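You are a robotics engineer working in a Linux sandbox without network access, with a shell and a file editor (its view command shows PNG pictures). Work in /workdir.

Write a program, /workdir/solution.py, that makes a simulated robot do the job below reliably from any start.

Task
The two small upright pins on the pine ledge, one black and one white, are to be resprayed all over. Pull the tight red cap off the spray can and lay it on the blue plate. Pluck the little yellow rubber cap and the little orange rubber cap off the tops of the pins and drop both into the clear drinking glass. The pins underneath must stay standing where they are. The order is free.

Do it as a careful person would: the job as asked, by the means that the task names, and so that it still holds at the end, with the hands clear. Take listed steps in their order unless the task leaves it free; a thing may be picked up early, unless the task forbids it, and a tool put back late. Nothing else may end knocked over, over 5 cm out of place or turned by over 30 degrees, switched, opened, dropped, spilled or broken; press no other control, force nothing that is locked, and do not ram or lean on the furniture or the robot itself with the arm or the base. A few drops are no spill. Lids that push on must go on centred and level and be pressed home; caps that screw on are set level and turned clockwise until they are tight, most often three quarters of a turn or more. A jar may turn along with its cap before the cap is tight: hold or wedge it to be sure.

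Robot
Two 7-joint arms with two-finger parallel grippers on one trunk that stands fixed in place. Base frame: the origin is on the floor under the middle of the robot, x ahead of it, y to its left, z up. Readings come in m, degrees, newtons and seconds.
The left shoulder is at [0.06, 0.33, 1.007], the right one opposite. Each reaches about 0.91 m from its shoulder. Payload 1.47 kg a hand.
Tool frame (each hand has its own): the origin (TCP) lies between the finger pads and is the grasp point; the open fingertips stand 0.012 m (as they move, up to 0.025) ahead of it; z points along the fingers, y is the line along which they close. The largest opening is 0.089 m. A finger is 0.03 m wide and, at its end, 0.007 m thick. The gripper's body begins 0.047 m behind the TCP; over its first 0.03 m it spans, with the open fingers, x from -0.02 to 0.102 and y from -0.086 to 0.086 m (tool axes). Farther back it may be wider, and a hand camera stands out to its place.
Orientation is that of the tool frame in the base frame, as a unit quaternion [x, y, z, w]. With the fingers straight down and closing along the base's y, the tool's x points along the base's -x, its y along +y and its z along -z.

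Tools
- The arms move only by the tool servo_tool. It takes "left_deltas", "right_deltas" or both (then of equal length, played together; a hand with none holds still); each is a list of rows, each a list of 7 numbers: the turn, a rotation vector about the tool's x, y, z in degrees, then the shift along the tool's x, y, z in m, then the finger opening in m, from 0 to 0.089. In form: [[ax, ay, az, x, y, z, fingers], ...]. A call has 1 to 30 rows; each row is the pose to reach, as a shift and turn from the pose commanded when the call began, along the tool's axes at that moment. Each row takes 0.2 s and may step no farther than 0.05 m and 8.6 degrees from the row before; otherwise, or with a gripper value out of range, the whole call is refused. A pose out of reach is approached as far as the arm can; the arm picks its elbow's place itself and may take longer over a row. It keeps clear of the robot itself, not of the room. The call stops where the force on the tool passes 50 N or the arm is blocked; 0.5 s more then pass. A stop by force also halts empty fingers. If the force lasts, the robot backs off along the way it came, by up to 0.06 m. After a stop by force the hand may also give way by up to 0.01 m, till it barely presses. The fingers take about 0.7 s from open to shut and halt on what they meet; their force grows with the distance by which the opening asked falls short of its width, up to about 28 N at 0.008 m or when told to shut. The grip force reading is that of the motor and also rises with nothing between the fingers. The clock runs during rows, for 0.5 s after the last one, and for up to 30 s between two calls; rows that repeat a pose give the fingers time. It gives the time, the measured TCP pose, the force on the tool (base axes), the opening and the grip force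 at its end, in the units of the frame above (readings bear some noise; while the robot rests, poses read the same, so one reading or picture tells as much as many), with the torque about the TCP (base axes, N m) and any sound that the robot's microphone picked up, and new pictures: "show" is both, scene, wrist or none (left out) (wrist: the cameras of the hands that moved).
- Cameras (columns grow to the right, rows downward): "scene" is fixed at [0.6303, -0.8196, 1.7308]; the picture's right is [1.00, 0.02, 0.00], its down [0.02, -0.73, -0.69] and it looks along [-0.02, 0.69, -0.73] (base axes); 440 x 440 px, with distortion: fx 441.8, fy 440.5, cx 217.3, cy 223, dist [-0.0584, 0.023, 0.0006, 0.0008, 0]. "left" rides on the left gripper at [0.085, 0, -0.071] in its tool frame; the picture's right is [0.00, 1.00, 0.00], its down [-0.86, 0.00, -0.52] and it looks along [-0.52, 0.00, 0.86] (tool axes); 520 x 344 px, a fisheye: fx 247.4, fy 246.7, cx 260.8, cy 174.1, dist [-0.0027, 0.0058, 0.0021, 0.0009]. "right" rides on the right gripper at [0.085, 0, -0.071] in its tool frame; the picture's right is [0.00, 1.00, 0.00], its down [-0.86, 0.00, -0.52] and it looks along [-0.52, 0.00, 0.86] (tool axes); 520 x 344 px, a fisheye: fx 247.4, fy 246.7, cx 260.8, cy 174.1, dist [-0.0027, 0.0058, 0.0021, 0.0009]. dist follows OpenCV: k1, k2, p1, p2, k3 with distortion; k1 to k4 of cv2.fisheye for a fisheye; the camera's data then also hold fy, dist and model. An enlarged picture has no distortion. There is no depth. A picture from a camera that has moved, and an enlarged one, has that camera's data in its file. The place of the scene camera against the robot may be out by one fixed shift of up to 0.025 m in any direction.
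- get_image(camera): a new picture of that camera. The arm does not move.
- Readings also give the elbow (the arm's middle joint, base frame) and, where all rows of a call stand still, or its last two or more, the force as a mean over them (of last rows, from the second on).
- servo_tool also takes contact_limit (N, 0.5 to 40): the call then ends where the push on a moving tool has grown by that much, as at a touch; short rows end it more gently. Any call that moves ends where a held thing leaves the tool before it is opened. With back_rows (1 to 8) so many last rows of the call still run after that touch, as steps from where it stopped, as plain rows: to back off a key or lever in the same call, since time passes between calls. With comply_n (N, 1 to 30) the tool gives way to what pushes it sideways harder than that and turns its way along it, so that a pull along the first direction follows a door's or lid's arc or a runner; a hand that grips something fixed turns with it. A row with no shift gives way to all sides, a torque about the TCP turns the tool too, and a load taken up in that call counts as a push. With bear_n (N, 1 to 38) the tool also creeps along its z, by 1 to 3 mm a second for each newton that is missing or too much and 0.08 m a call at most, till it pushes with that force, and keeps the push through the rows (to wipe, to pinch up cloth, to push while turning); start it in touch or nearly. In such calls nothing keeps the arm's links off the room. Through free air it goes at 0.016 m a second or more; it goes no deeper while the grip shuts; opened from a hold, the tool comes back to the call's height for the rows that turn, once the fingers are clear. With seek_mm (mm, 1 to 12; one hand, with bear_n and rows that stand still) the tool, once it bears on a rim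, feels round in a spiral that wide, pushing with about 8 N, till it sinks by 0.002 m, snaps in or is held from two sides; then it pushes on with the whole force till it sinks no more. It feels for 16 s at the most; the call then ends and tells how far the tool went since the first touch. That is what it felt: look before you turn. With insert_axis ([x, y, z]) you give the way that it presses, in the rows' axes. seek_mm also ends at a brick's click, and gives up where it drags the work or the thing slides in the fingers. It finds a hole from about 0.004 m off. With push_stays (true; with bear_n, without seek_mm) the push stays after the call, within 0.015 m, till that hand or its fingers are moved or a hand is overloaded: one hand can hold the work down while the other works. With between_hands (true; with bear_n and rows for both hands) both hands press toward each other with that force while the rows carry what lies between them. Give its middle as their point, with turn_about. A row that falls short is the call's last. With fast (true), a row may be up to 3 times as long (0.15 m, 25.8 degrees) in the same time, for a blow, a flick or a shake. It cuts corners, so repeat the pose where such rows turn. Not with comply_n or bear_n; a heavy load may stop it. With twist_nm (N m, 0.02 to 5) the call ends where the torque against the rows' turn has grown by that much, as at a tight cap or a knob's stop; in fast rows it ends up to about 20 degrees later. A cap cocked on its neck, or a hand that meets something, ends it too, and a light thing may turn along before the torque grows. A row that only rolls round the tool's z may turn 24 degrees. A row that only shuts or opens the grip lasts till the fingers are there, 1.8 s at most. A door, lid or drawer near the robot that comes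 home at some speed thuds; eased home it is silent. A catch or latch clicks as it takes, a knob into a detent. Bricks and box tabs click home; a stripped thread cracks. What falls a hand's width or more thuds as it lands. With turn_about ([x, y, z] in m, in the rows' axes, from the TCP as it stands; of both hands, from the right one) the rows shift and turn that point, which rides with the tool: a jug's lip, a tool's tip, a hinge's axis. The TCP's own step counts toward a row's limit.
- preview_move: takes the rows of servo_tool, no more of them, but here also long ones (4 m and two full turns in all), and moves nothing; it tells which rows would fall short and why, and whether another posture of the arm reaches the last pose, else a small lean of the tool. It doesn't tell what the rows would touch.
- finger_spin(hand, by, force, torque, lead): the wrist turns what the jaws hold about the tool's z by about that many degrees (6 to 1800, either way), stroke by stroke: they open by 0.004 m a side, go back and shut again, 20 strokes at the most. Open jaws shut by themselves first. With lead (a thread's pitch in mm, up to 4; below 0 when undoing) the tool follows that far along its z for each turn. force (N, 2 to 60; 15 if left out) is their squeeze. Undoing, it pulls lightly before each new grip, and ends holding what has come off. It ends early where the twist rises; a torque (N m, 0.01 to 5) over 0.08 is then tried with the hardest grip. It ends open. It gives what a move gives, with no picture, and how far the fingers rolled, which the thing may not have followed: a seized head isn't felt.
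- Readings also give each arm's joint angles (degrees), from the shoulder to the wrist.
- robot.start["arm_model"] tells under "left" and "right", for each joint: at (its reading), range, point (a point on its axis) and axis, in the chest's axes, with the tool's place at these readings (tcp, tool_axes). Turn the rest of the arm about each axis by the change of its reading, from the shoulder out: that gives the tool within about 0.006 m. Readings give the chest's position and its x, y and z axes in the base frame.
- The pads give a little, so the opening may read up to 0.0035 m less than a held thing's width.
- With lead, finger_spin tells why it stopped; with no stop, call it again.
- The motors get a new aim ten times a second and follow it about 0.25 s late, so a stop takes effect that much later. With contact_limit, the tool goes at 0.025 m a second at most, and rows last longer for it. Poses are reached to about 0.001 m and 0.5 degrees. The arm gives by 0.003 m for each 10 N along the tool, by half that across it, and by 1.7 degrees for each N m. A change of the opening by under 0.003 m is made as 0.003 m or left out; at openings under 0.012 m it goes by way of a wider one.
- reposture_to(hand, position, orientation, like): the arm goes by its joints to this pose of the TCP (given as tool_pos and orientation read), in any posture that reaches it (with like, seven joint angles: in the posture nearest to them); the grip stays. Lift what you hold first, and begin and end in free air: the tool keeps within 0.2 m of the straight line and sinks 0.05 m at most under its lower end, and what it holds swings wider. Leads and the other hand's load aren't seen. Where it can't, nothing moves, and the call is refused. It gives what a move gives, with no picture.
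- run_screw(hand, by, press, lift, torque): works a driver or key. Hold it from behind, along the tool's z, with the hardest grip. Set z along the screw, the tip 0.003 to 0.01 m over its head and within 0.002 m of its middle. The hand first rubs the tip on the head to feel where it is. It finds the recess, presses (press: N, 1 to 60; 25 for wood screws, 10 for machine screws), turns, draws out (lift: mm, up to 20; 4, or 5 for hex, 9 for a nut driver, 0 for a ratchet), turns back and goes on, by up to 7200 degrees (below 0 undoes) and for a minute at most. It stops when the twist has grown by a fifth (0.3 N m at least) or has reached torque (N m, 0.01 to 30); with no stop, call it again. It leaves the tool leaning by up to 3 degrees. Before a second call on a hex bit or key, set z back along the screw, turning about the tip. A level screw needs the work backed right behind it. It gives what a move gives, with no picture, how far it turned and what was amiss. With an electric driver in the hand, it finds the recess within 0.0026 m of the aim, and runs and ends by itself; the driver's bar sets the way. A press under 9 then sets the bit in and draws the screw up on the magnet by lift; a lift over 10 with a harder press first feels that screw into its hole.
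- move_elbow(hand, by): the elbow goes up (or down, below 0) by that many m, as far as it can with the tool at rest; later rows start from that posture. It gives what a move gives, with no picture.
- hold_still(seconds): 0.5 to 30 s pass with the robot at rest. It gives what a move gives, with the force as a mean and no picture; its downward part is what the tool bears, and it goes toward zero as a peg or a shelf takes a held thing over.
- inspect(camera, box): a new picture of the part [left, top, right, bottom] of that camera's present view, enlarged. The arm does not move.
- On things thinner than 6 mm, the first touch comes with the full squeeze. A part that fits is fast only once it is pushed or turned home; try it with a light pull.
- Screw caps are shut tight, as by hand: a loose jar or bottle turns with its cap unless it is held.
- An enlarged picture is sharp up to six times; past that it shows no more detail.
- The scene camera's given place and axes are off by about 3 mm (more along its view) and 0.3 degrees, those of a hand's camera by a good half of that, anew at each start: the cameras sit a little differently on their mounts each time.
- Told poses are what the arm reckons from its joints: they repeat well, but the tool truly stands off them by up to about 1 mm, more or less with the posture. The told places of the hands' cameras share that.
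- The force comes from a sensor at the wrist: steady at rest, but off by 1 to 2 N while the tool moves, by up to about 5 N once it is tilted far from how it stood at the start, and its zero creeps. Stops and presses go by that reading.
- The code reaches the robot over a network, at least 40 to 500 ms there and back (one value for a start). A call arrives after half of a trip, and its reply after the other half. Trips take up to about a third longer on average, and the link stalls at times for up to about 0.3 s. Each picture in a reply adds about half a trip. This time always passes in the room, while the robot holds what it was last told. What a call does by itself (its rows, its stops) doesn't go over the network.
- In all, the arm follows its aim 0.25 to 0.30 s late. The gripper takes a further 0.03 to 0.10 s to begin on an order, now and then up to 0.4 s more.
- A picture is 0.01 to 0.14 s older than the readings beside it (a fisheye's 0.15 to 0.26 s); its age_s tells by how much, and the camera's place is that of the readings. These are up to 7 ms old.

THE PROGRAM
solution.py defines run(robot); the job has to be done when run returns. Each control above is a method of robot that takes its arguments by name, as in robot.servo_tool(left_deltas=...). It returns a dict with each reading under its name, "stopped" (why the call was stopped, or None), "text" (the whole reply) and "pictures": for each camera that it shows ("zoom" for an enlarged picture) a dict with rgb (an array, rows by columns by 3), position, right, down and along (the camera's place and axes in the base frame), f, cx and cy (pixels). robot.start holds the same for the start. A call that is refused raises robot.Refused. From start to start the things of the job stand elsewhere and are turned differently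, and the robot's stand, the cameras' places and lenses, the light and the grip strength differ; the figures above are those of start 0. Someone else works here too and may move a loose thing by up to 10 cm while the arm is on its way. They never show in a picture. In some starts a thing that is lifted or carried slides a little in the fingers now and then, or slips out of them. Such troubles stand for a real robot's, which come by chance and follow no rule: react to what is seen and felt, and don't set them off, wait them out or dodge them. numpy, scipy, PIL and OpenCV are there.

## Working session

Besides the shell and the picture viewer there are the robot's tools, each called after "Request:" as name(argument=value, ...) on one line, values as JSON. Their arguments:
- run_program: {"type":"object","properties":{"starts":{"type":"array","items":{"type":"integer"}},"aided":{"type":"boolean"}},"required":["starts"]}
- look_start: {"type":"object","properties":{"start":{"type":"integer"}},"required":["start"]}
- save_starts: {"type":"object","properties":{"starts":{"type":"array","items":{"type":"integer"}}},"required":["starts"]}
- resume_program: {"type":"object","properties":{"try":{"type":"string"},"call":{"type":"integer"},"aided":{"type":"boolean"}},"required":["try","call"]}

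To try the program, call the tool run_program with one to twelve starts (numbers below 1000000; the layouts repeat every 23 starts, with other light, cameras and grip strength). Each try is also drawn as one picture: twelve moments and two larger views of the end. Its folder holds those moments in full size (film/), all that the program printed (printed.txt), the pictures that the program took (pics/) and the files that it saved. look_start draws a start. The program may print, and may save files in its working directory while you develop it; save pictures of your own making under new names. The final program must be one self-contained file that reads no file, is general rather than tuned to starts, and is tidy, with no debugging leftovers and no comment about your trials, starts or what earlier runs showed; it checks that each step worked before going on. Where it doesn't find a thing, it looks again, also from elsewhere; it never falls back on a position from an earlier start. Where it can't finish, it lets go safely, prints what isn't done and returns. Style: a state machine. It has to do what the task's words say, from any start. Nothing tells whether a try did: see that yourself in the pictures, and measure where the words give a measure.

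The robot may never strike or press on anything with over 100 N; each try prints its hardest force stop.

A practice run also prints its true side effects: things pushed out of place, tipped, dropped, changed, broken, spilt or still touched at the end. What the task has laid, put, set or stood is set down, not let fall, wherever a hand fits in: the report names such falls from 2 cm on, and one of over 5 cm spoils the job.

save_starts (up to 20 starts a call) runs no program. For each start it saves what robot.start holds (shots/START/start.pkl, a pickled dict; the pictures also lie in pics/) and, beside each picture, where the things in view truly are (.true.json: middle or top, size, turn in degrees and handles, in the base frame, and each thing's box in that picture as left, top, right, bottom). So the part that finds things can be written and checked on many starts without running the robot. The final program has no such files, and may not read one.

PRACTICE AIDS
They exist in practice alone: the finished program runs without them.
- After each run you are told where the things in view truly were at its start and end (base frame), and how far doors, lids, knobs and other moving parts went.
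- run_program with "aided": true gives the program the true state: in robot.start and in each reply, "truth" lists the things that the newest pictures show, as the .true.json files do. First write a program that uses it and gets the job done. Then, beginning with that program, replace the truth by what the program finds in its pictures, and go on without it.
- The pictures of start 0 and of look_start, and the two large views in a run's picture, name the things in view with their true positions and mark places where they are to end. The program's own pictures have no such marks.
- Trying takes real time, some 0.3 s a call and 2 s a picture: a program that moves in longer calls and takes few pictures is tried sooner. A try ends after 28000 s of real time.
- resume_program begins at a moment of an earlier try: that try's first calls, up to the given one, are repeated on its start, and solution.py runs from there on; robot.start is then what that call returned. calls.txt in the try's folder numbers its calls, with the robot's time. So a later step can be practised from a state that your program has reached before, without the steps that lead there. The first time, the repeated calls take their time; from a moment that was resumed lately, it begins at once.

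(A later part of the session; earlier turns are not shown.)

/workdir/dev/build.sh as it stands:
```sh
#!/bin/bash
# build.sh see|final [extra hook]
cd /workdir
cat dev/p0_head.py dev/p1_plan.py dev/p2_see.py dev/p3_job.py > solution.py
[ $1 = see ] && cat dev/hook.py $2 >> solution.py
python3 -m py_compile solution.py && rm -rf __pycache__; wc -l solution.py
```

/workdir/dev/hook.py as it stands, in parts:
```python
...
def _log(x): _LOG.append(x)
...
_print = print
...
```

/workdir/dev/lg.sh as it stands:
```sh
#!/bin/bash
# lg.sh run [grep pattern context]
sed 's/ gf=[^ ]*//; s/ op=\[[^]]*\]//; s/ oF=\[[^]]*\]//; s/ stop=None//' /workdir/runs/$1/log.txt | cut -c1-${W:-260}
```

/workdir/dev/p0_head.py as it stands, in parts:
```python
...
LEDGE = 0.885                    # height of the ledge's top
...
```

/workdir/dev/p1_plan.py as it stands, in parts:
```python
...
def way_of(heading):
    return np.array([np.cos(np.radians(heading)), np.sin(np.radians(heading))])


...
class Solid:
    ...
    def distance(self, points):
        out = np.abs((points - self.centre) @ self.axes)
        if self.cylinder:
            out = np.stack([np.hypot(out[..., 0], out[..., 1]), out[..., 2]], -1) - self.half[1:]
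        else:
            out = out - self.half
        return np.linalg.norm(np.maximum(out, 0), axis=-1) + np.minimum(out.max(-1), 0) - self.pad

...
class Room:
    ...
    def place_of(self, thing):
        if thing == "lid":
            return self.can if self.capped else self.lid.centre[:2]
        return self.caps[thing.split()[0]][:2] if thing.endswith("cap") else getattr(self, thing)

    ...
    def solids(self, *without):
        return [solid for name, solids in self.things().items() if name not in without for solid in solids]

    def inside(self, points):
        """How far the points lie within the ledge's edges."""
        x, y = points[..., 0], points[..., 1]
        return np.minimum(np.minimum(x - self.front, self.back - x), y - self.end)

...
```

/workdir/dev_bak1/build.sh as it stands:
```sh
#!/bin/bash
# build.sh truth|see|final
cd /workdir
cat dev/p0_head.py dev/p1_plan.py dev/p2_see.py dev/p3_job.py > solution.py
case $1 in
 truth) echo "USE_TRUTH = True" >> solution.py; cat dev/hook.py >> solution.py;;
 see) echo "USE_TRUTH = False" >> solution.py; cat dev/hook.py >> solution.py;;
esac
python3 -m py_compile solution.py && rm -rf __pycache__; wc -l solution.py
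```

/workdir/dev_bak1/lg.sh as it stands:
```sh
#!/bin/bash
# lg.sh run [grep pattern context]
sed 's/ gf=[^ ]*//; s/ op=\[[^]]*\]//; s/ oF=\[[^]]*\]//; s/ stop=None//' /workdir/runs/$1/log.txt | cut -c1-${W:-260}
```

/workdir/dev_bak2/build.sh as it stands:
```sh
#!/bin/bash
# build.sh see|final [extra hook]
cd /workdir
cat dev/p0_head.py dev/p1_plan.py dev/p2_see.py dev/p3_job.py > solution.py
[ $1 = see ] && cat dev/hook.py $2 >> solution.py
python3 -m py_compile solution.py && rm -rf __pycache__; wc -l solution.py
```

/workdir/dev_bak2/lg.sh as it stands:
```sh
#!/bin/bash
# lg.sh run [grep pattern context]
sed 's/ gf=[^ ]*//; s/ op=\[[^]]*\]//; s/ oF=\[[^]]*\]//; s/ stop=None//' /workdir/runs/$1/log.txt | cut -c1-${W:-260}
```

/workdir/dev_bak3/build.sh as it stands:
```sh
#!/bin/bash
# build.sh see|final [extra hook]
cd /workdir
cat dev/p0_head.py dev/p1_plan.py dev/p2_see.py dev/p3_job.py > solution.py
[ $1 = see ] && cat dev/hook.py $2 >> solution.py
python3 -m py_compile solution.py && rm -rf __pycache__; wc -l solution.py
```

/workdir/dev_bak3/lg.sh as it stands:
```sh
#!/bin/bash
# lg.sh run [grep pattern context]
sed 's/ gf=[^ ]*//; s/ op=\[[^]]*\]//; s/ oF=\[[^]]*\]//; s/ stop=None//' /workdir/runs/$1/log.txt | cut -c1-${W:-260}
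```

View /tmp/a.png

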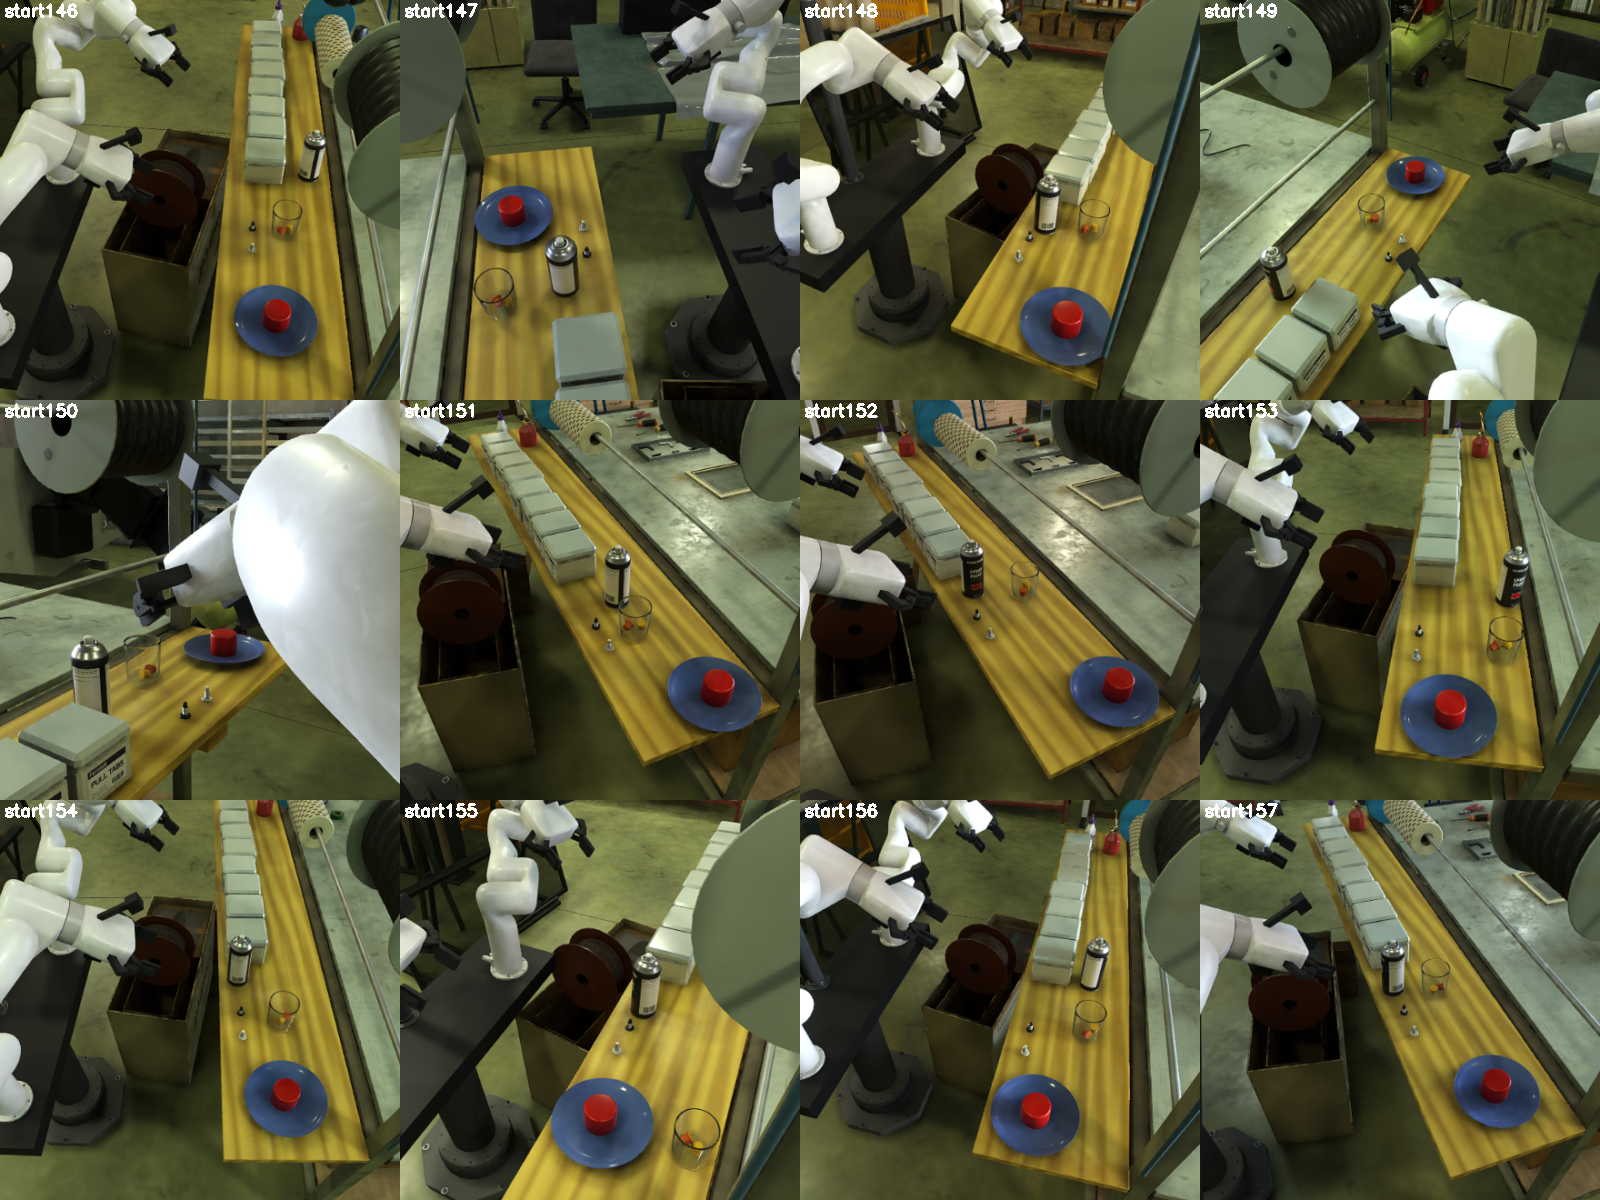

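```bash
cd /workdir && cat > dev/h_stale.py <<'E'
_TODO = {'pluck_cap': 'cap', 'drop_cap': 'glass', 'lay_lid': 'plate', 'carry_can': 'can', 'hold_can': 'can'}; _DONE = set()
def _stale(job, thing):
    r = job.room; g = np.random.default_rng(int(job.robot.start['right_tool_pos'][0] * 1e4) + len(_DONE))
    colour = job.task.split()[0]
    name = job.task if thing == 'cap' else thing
    radius = {'cap': 0.03, 'glass': 0.05, 'plate': 0.10, 'can': 0.045}[thing]
    for _ in range(300):
        d = way_of(g.uniform(0, 360)) * g.uniform(0.05, 0.10); p = np.r_[r.place_of(name) + d, LEDGE + 0.01]
        if r.inside(p) > radius - 0.01 and min(s.distance(p) for s in r.solids('ledge', name, colour + ' pin')) > radius: break
    else: return
    if thing == 'cap': r.pins[colour] = p[:2]; r.caps[colour] = np.r_[p[:2], r.caps[colour][2]]
    else: setattr(r, thing, p[:2])
    _print(f'TEST STALE {name} by {d.round(3)}'); _log(f'TEST STALE {name} by {d.round(3)}')
def _wrap2(name):
    f = getattr(Job, name)
    def g(self):
        if _TODO[name] not in _DONE: _DONE.add(_TODO[name]); _stale(self, _TODO[name])
        return f(self)
    setattr(Job, name, g)
for _n in _TODO: _wrap2(_n)
E
dev/build.sh see dev/h_stale.py
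```

```text
1698 solution.py
```

Request:
run_program(starts=[158,159,160,161,162,163,164,165], aided=true)

```text
start 158: the program ran to its end; ended at 280 s after 189 calls; force stops 0; side effects: none; picture: runs/023_start158/film.png
truly, at the start (base frame, m): spray can middle [0.897, 0.078, 0.974], turned 136.0 degrees; side plate middle [0.852, -0.409, 0.895], turned 110.0 degrees; masking cap middle [0.72, -0.168, 0.925], turned -180.0 degrees; tumbler middle [0.93, -0.157, 0.931], turned -18.0 degrees; masking cap middle [0.72, -0.248, 0.925], turned -180.0 degrees; plunger pin middle [0.72, -0.168, 0.9], turned -180.0 degrees; plunger pin middle [0.72, -0.248, 0.9], turned -180.0 degrees; fixings tub middle [0.745, 0.087, 0.935], turned -90.0 degrees
truly, at the end (base frame, m): spray can middle [0.899, 0.078, 0.974], turned 138.0 degrees; side plate middle [0.852, -0.409, 0.895], turned 110.0 degrees; tumbler middle [0.93, -0.157, 0.931], turned -18.0 degrees; plunger pin middle [0.72, -0.168, 0.9], turned 180.0 degrees; plunger pin middle [0.72, -0.248, 0.9], turned 180.0 degrees; fixings tub middle [0.748, 0.212, 0.935], turned -90.0 degrees; fixings tub middle [0.747, 0.337, 0.935], turned -91.0 degrees; fixings tub middle [0.745, 0.087, 0.935], turned -90.0 degrees; fixings tub middle [0.741, 0.462, 0.935], turned -90.0 degrees
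truly, parts that move: spline reel turns from 0 (shut) to 360 (open) degrees: 0 at the start, 0 to 0 on the way, 0 at the end
TEST STALE yellow cap by [ 0.067 -0.005]
TEST STALE glass by [-0.081  0.018]
TEST STALE can by [-0.018 -0.062]
TEST STALE plate by [-0.002  0.054]
Done.

start 159: the program ran to its end; ended at 261 s after 162 calls; force stops 0; side effects: none; picture: runs/023_start159/film.png
truly, at the start (base frame, m): spray can middle [0.854, -0.024, 0.974], turned 115.0 degrees; side plate middle [0.763, -0.431, 0.895], turned -96.0 degrees; masking cap middle [0.72, -0.143, 0.925], turned 180.0 degrees; tumbler middle [0.839, -0.217, 0.931], turned -28.0 degrees; masking cap middle [0.72, -0.223, 0.925], turned 180.0 degrees; plunger pin middle [0.72, -0.143, 0.9], turned 180.0 degrees; plunger pin middle [0.72, -0.223, 0.9], turned 180.0 degrees; fixings tub middle [0.745, 0.112, 0.935], turned -90.0 degrees; fixings tub middle [0.748, 0.237, 0.935], turned -90.0 degrees; lid middle [0.854, -0.024, 1.058], turned 115.0 degrees
truly, at the end (base frame, m): spray can middle [0.856, -0.022, 0.974], turned 116.0 degrees; side plate middle [0.763, -0.431, 0.895], turned -96.0 degrees; tumbler middle [0.839, -0.217, 0.931], turned -28.0 degrees; plunger pin middle [0.72, -0.143, 0.9], turned 180.0 degrees; plunger pin middle [0.72, -0.223, 0.9], turned -180.0 degrees; fixings tub middle [0.748, 0.237, 0.935], turned -90.0 degrees; fixings tub middle [0.747, 0.362, 0.935], turned -91.0 degrees; fixings tub middle [0.745, 0.112, 0.935], turned -90.0 degrees; fixings tub middle [0.741, 0.487, 0.935], turned -90.0 degrees
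truly, parts that move: spline reel turns from 0 (shut) to 360 (open) degrees: 0 at the start, 0 to 0 on the way, 0 at the end
TEST STALE yellow cap by [-0.002  0.06 ]
TEST STALE glass by [-0.04  -0.042]
TEST STALE can by [0.05  0.069]
TEST STALE plate by [ 0.058 -0.012]
Done.

start 160: the program ran to its end; ended at 268 s after 167 calls; force stops 0; side effects: none; picture: runs/023_start160/film.png
truly, at the start (base frame, m): spray can middle [0.844, 0.149, 0.974], turned 78.0 degrees; side plate middle [0.756, -0.363, 0.895], turned 75.0 degrees; masking cap middle [0.67, -0.093, 0.925], turned -180.0 degrees; tumbler middle [0.889, -0.004, 0.931], turned -159.0 degrees; masking cap middle [0.67, -0.173, 0.925], turned -180.0 degrees; plunger pin middle [0.67, -0.093, 0.9], turned -180.0 degrees; plunger pin middle [0.67, -0.173, 0.9], turned -180.0 degrees
truly, at the end (base frame, m): spray can middle [0.844, 0.15, 0.974], turned 77.0 degrees; side plate middle [0.756, -0.363, 0.895], turned 75.0 degrees; tumbler middle [0.889, -0.004, 0.931], turned -159.0 degrees; plunger pin middle [0.67, -0.093, 0.9], turned -180.0 degrees; plunger pin middle [0.67, -0.173, 0.9], turned 180.0 degrees; fixings tub middle [0.698, 0.287, 0.935], turned -90.0 degrees; fixings tub middle [0.695, 0.162, 0.935], turned -90.0 degrees; fixings tub middle [0.697, 0.412, 0.935], turned -91.0 degrees; lid middle [0.757, -0.362, 0.917], turned 52.0 degrees
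truly, parts that move: spline reel turns from 0 (shut) to 360 (open) degrees: 0 at the start, 0 to 0 on the way, 0 at the end
TEST STALE yellow cap by [0.019 0.074]
TEST STALE glass by [-0.054  0.009]
TEST STALE can by [-0.025 -0.059]
TEST STALE plate by [-0.056 -0.004]
Done.

start 161: the program ran to its end; ended at 280 s after 158 calls; force stops 0; side effects: none; picture: runs/023_start161/film.png
truly, at the start (base frame, m): spray can middle [0.865, -0.042, 0.974], turned 102.0 degrees; side plate middle [0.833, -0.372, 0.895], turned -177.0 degrees; masking cap middle [0.72, -0.126, 0.925], turned 180.0 degrees; tumbler middle [0.879, -0.198, 0.931], turned -83.0 degrees; masking cap middle [0.72, -0.206, 0.925], turned 180.0 degrees; plunger pin middle [0.72, -0.126, 0.9], turned 180.0 degrees; plunger pin middle [0.72, -0.206, 0.9], turned 180.0 degrees
truly, at the end (base frame, m): spray can middle [0.863, -0.042, 0.974], turned 103.0 degrees; side plate middle [0.833, -0.372, 0.895], turned -177.0 degrees; tumbler middle [0.879, -0.198, 0.931], turned -83.0 degrees; plunger pin middle [0.72, -0.126, 0.9], turned 180.0 degrees; plunger pin middle [0.72, -0.206, 0.9], turned -180.0 degrees; fixings tub middle [0.748, 0.254, 0.935], turned -90.0 degrees; fixings tub middle [0.745, 0.129, 0.935], turned -90.0 degrees; fixings tub middle [0.747, 0.379, 0.935], turned -91.0 degrees
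truly, parts that move: spline reel turns from 0 (shut) to 360 (open) degrees: 0 at the start, 0 to 0 on the way, 0 at the end
TEST STALE yellow cap by [ 0.045 -0.061]
TEST STALE glass by [-0.045  0.04 ]
TEST STALE can by [-0.039  0.046]
TEST STALE plate by [-0.092  0.009]
Done.

start 162: the program ran to its end; ended at 187 s after 115 calls; force stops 0; side effects: none; picture: runs/023_start162/film.png
truly, at the start (base frame, m): spray can middle [0.698, -0.035, 0.974], turned 98.0 degrees; side plate middle [0.771, -0.374, 0.895], turned -67.0 degrees; masking cap middle [0.72, -0.14, 0.925], turned 180.0 degrees; tumbler middle [0.856, -0.057, 0.931], turned -151.0 degrees; masking cap middle [0.72, -0.22, 0.925], turned 180.0 degrees; plunger pin middle [0.72, -0.14, 0.9], turned 180.0 degrees; plunger pin middle [0.72, -0.22, 0.9], turned 180.0 degrees; lid middle [0.698, -0.035, 1.058], turned 98.0 degrees
truly, at the end (base frame, m): spray can middle [0.698, -0.036, 0.974], turned 98.0 degrees; side plate middle [0.771, -0.374, 0.895], turned -67.0 degrees; tumbler middle [0.856, -0.057, 0.931], turned -151.0 degrees; plunger pin middle [0.72, -0.14, 0.9], turned 180.0 degrees; plunger pin middle [0.72, -0.22, 0.9], turned 180.0 degrees; fixings tub middle [0.748, 0.24, 0.935], turned -90.0 degrees; fixings tub middle [0.745, 0.115, 0.935], turned -90.0 degrees; fixings tub middle [0.747, 0.365, 0.935], turned -91.0 degrees; lid middle [0.774, -0.371, 0.917], turned 70.0 degrees; fixings tub middle [0.741, 0.49, 0.935], turned -90.0 degrees
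truly, parts that move: spline reel turns from 0 (shut) to 360 (open) degrees: 0 at the start, 0 to 0 on the way, 0 at the end
ledge: the right hand did not arrive (it fell short)
TEST STALE yellow cap by [0.049 0.082]
TEST STALE glass by [ 0.036 -0.09 ]
TEST STALE can by [0.061 0.03 ]
lid: no way to get both hands to the can
TEST STALE plate by [ 0.024 -0.059]
Done.

start 163: the program ran to its end; ended at 237 s after 161 calls; force stops 0; side effects: none; picture: runs/023_start163/film.png
truly, at the start (base frame, m): spray can middle [0.74, 0.049, 0.974], turned 114.0 degrees; side plate middle [0.897, -0.418, 0.895], turned -110.0 degrees; masking cap middle [0.72, -0.077, 0.925], turned -180.0 degrees; tumbler middle [0.873, -0.13, 0.931], turned -164.0 degrees; masking cap middle [0.72, -0.157, 0.925], turned -180.0 degrees; plunger pin middle [0.72, -0.077, 0.9], turned -180.0 degrees; plunger pin middle [0.72, -0.157, 0.9], turned -180.0 degrees
truly, at the end (base frame, m): spray can middle [0.734, 0.043, 0.974], turned 120.0 degrees; side plate middle [0.897, -0.418, 0.895], turned -110.0 degrees; tumbler middle [0.873, -0.13, 0.931], turned -164.0 degrees; plunger pin middle [0.72, -0.077, 0.9], turned 180.0 degrees; plunger pin middle [0.72, -0.157, 0.9], turned 180.0 degrees; fixings tub middle [0.745, 0.178, 0.935], turned -90.0 degrees; fixings tub middle [0.748, 0.303, 0.935], turned -90.0 degrees; fixings tub middle [0.747, 0.428, 0.935], turned -91.0 degrees
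truly, parts that move: spline reel turns from 0 (shut) to 360 (open) degrees: 0 at the start, 0 to 0 on the way, 0 at the end
TEST STALE yellow cap by [0.056 0.063]
TEST STALE glass by [-0.069  0.014]
TEST STALE can by [ 0.065 -0.062]
TEST STALE plate by [-0.011  0.049]
Done.

start 164: the program ran to its end; ended at 230 s after 147 calls; force stops 0; side effects: none; picture: runs/023_start164/film.png
truly, at the start (base frame, m): spray can middle [0.714, 0.126, 0.974], turned -152.0 degrees; side plate middle [0.838, -0.368, 0.895], turned -21.0 degrees; masking cap middle [0.72, -0.005, 0.925], turned 180.0 degrees; tumbler middle [0.863, -0.108, 0.931], turned 151.0 degrees; masking cap middle [0.72, -0.085, 0.925], turned 180.0 degrees; plunger pin middle [0.72, -0.005, 0.9], turned 180.0 degrees; plunger pin middle [0.72, -0.085, 0.9], turned 180.0 degrees
truly, at the end (base frame, m): spray can middle [0.715, 0.128, 0.974], turned -150.0 degrees; side plate middle [0.838, -0.368, 0.895], turned -21.0 degrees; masking cap middle [0.881, -0.104, 0.907], turned 170.0 degrees; tumbler middle [0.863, -0.108, 0.931], turned 151.0 degrees; plunger pin middle [0.719, -0.004, 0.9], turned -180.0 degrees; plunger pin middle [0.72, -0.084, 0.9], turned 180.0 degrees; fixings tub middle [0.745, 0.25, 0.935], turned -90.0 degrees; fixings tub middle [0.748, 0.375, 0.935], turned -90.0 degrees
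truly, parts that move: spline reel turns from 0 (shut) to 360 (open) degrees: 0 at the start, 0 to 0 on the way, 0 at the end
TEST STALE yellow cap by [-0.045  0.054]
TEST STALE glass by [0.054 0.064]
TEST STALE can by [ 0.093 -0.027]
TEST STALE plate by [-0.029  0.054]
Done.

start 165: the program ran to its end; ended at 251 s after 184 calls; force stops 0; side effects: none; picture: runs/023_start165/film.png
truly, at the start (base frame, m): spray can middle [0.816, 0.103, 0.974], turned 110.0 degrees; side plate middle [0.799, -0.308, 0.895], turned -146.0 degrees; masking cap middle [0.72, -0.039, 0.925], turned 180.0 degrees; tumbler middle [0.92, -0.061, 0.931], turned 25.0 degrees; masking cap middle [0.72, -0.119, 0.925], turned 180.0 degrees; plunger pin middle [0.72, -0.039, 0.9], turned 180.0 degrees; plunger pin middle [0.72, -0.119, 0.9], turned 180.0 degrees
truly, at the end (base frame, m): spray can middle [0.816, 0.102, 0.974], turned 111.0 degrees; side plate middle [0.799, -0.308, 0.895], turned -146.0 degrees; masking cap middle [0.937, -0.053, 0.907], turned -24.0 degrees; tumbler middle [0.92, -0.061, 0.931], turned 25.0 degrees; masking cap middle [0.927, -0.074, 0.907], turned -3.0 degrees; plunger pin middle [0.719, -0.037, 0.9], turned 180.0 degrees; plunger pin middle [0.72, -0.119, 0.9], turned -180.0 degrees; fixings tub middle [0.745, 0.216, 0.935], turned -90.0 degrees; fixings tub middle [0.748, 0.341, 0.935], turned -90.0 degrees; lid middle [0.799, -0.308, 0.917], turned 102.0 degrees; fixings tub middle [0.747, 0.466, 0.935], turned -91.0 degrees
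truly, parts that move: spline reel turns from 0 (shut) to 360 (open) degrees: 0 at the start, 0 to 0 on the way, 0 at the end
TEST STALE yellow cap by [ 0.094 -0.017]
TEST STALE glass by [-0.053 -0.026]
TEST STALE can by [-0.055 -0.024]
TEST STALE plate by [0.087 0.013]
Done.
```

```bash
cd /workdir && W=190 dev/lg.sh 023_start162 | head -24; W=170 dev/lg.sh 023_start163 | sed -n '/TEST STALE can/,/^== survey/p' | head -14; grep -h "TEXT" runs/02[23]*/log.txt | cut -c1-110 | sort | uniq -c | sort -rn | head
```

```text
== wake task=ledge t=0 #0
  #1 t=6.5 right n=29 p=[ 0.45   -0.2702  1.27  ] F=[-0.2, 0.0, 0.2] gap=0.0889 q=[20, -2, -11, 67, 0, 115, -1]
  #2 t=7.4 right n=1 p=[ 0.4498 -0.2704  1.27  ] F=[-0.3, 0.0, -0.2] gap=0.0889 q=[20, -2, -11, 67, 0, 115, -1]
  #3 t=9.8 reposture_to right q=[-37, 17, 66, 51, -18, 120, 9] elbow=[0.1739, -0.356, 1.281]
  #4 t=11.5 move_elbow right q=[-36, 35, 104, 48, -49, 132, 23] elbow=[0.2188, -0.382, 1.253]
  #5 t=14.4 right n=11 p=[ 0.4636 -0.2307  1.2342] F=[0.1, 0.1, -0.2] gap=0.0889 q=[-76, 76, 150, 132, -86, 91, 60]
!! ledge: the right hand did not arrive (it fell short)
== recover task=ledge t=14 #5
== wake task=ledge t=14 #5
  #6 t=17.3 right n=11 p=[ 0.4501 -0.2696  1.2707] F=[0.0, 0.2, -0.1] gap=0.0889 q=[-50, 40, 123, 62, -47, 133, 34]
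  #7 t=19.3 reposture_to right q=[-36, 18, 66, 50, -19, 121, 9] elbow=[0.178, -0.356, 1.279]
  #8 t=21.0 move_elbow right q=[-34, 40, 114, 46, -58, 136, 26] elbow=[0.2309, -0.3889, 1.2432]
  #9 t=23.9 right n=11 p=[ 0.4596 -0.2199  1.2298] F=[0.0, 0.1, -0.3] gap=0.0889 q=[-74, 75, 150, 132, -86, 92, 59]
  #10 t=30.4 left n=29 p=[0.4499 0.2701 1.2705] F=[0.0, -0.4, 0.0] gap=0.0889 q=[5, -2, 3, 67, 0, 115, -2]
  #11 t=31.4 left n=1 p=[0.4494 0.27   1.2702] F=[-0.4, -0.3, 0.1] gap=0.0889 q=[5, -2, 3, 67, 0, 115, -2]
  #12 t=33.5 reposture_to left q=[-37, 18, 67, 51, -19, 120, 10] elbow=[0.1759, 0.3569, 1.28]
  #13 t=35.2 move_elbow left q=[-34, 40, 114, 46, -58, 136, 27] elbow=[0.231, 0.389, 1.2429]
  #14 t=38.1 left n=11 p=[0.4594 0.24   1.2297] F=[0.4, -0.7, -1.1] gap=0.0889 q=[-73, 87, 150, 133, -83, 89, 42]
== measure_ledge task=ledge t=38 #14
== survey task=ledge t=38 #16
  #18 t=40.4 right n=4 p=[ 0.5146 -0.2208  1.2304] F=[-0.4, 0.1, -0.2] gap=0.0889 q=[-71, 74, 142, 126, -91, 88, 56]
  #20 t=42.1 left n=4 p=[0.5142 0.2399 1.2303] F=[0.2, -0.5, -1.4] gap=0.0889 q=[-69, 86, 144, 126, -88, 86, 39]
   see#21 right can: [ 0.6991 -0.0329] err=[1.1 2.1] s=[0.9]
   see#21 right plate: [ 0.7752 -0.373 ] err=[4.2 1. ] s=[0.99]
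TEST STALE can by [ 0.065 -0.062]
== carry_can task=lid t=106 #78
  #80 t=112.8 left n=16 p=[0.7182 0.0284 1.0452] F=[0.6, 0.7, 0.3] gap=0.0888 q=[-37, 93, 105, 105, -139, 57, 53]
   MOVED spray can [0.74  0.049 0.974] -> [0.743 0.039 0.977]
   MOVED lid [0.74  0.049 1.058] -> [0.744 0.03  1.06 ]
   glance#81 glass: [ 0.8743 -0.1313] err=[ 1.3 -1.3] s=[0.52]
   see#81 left can: NOT FOUND s=[0.38, 0.45]
  #83 t=114.8 left n=4 p=[0.6672 0.0515 1.0688] F=[0.9, 0.2, 0.5] gap=0.0888 q=[-44, 92, 108, 117, -136, 62, 55]
   MOVED spray can [0.743 0.039 0.977] -> [0.738 0.05  0.974]
   MOVED lid [0.744 0.03  1.06 ] -> [0.737 0.05  1.058]
   see#84 left can: [0.738  0.0509] err=[0.  0.9] s=[0.69]
  #86 t=116.8 left n=3 p=[0.6521 0.0864 1.0452] F=[0.7, 0.2, 0.5] gap=0.0888 q=[-52, 94, 106, 124, -138, 62, 58]
   see#87 left can: [0.7376 0.0504] err=[-0.4  0.4] s=[0.73]
  #88 t=120.1 left n=6 p=[0.6972 0.0671 1.0256] F=[0.5, 0.4, 0.6] gap=0.0888 q=[-45, 95, 103, 114, -141, 58, 56]
     24      TEXT heard: thud
```

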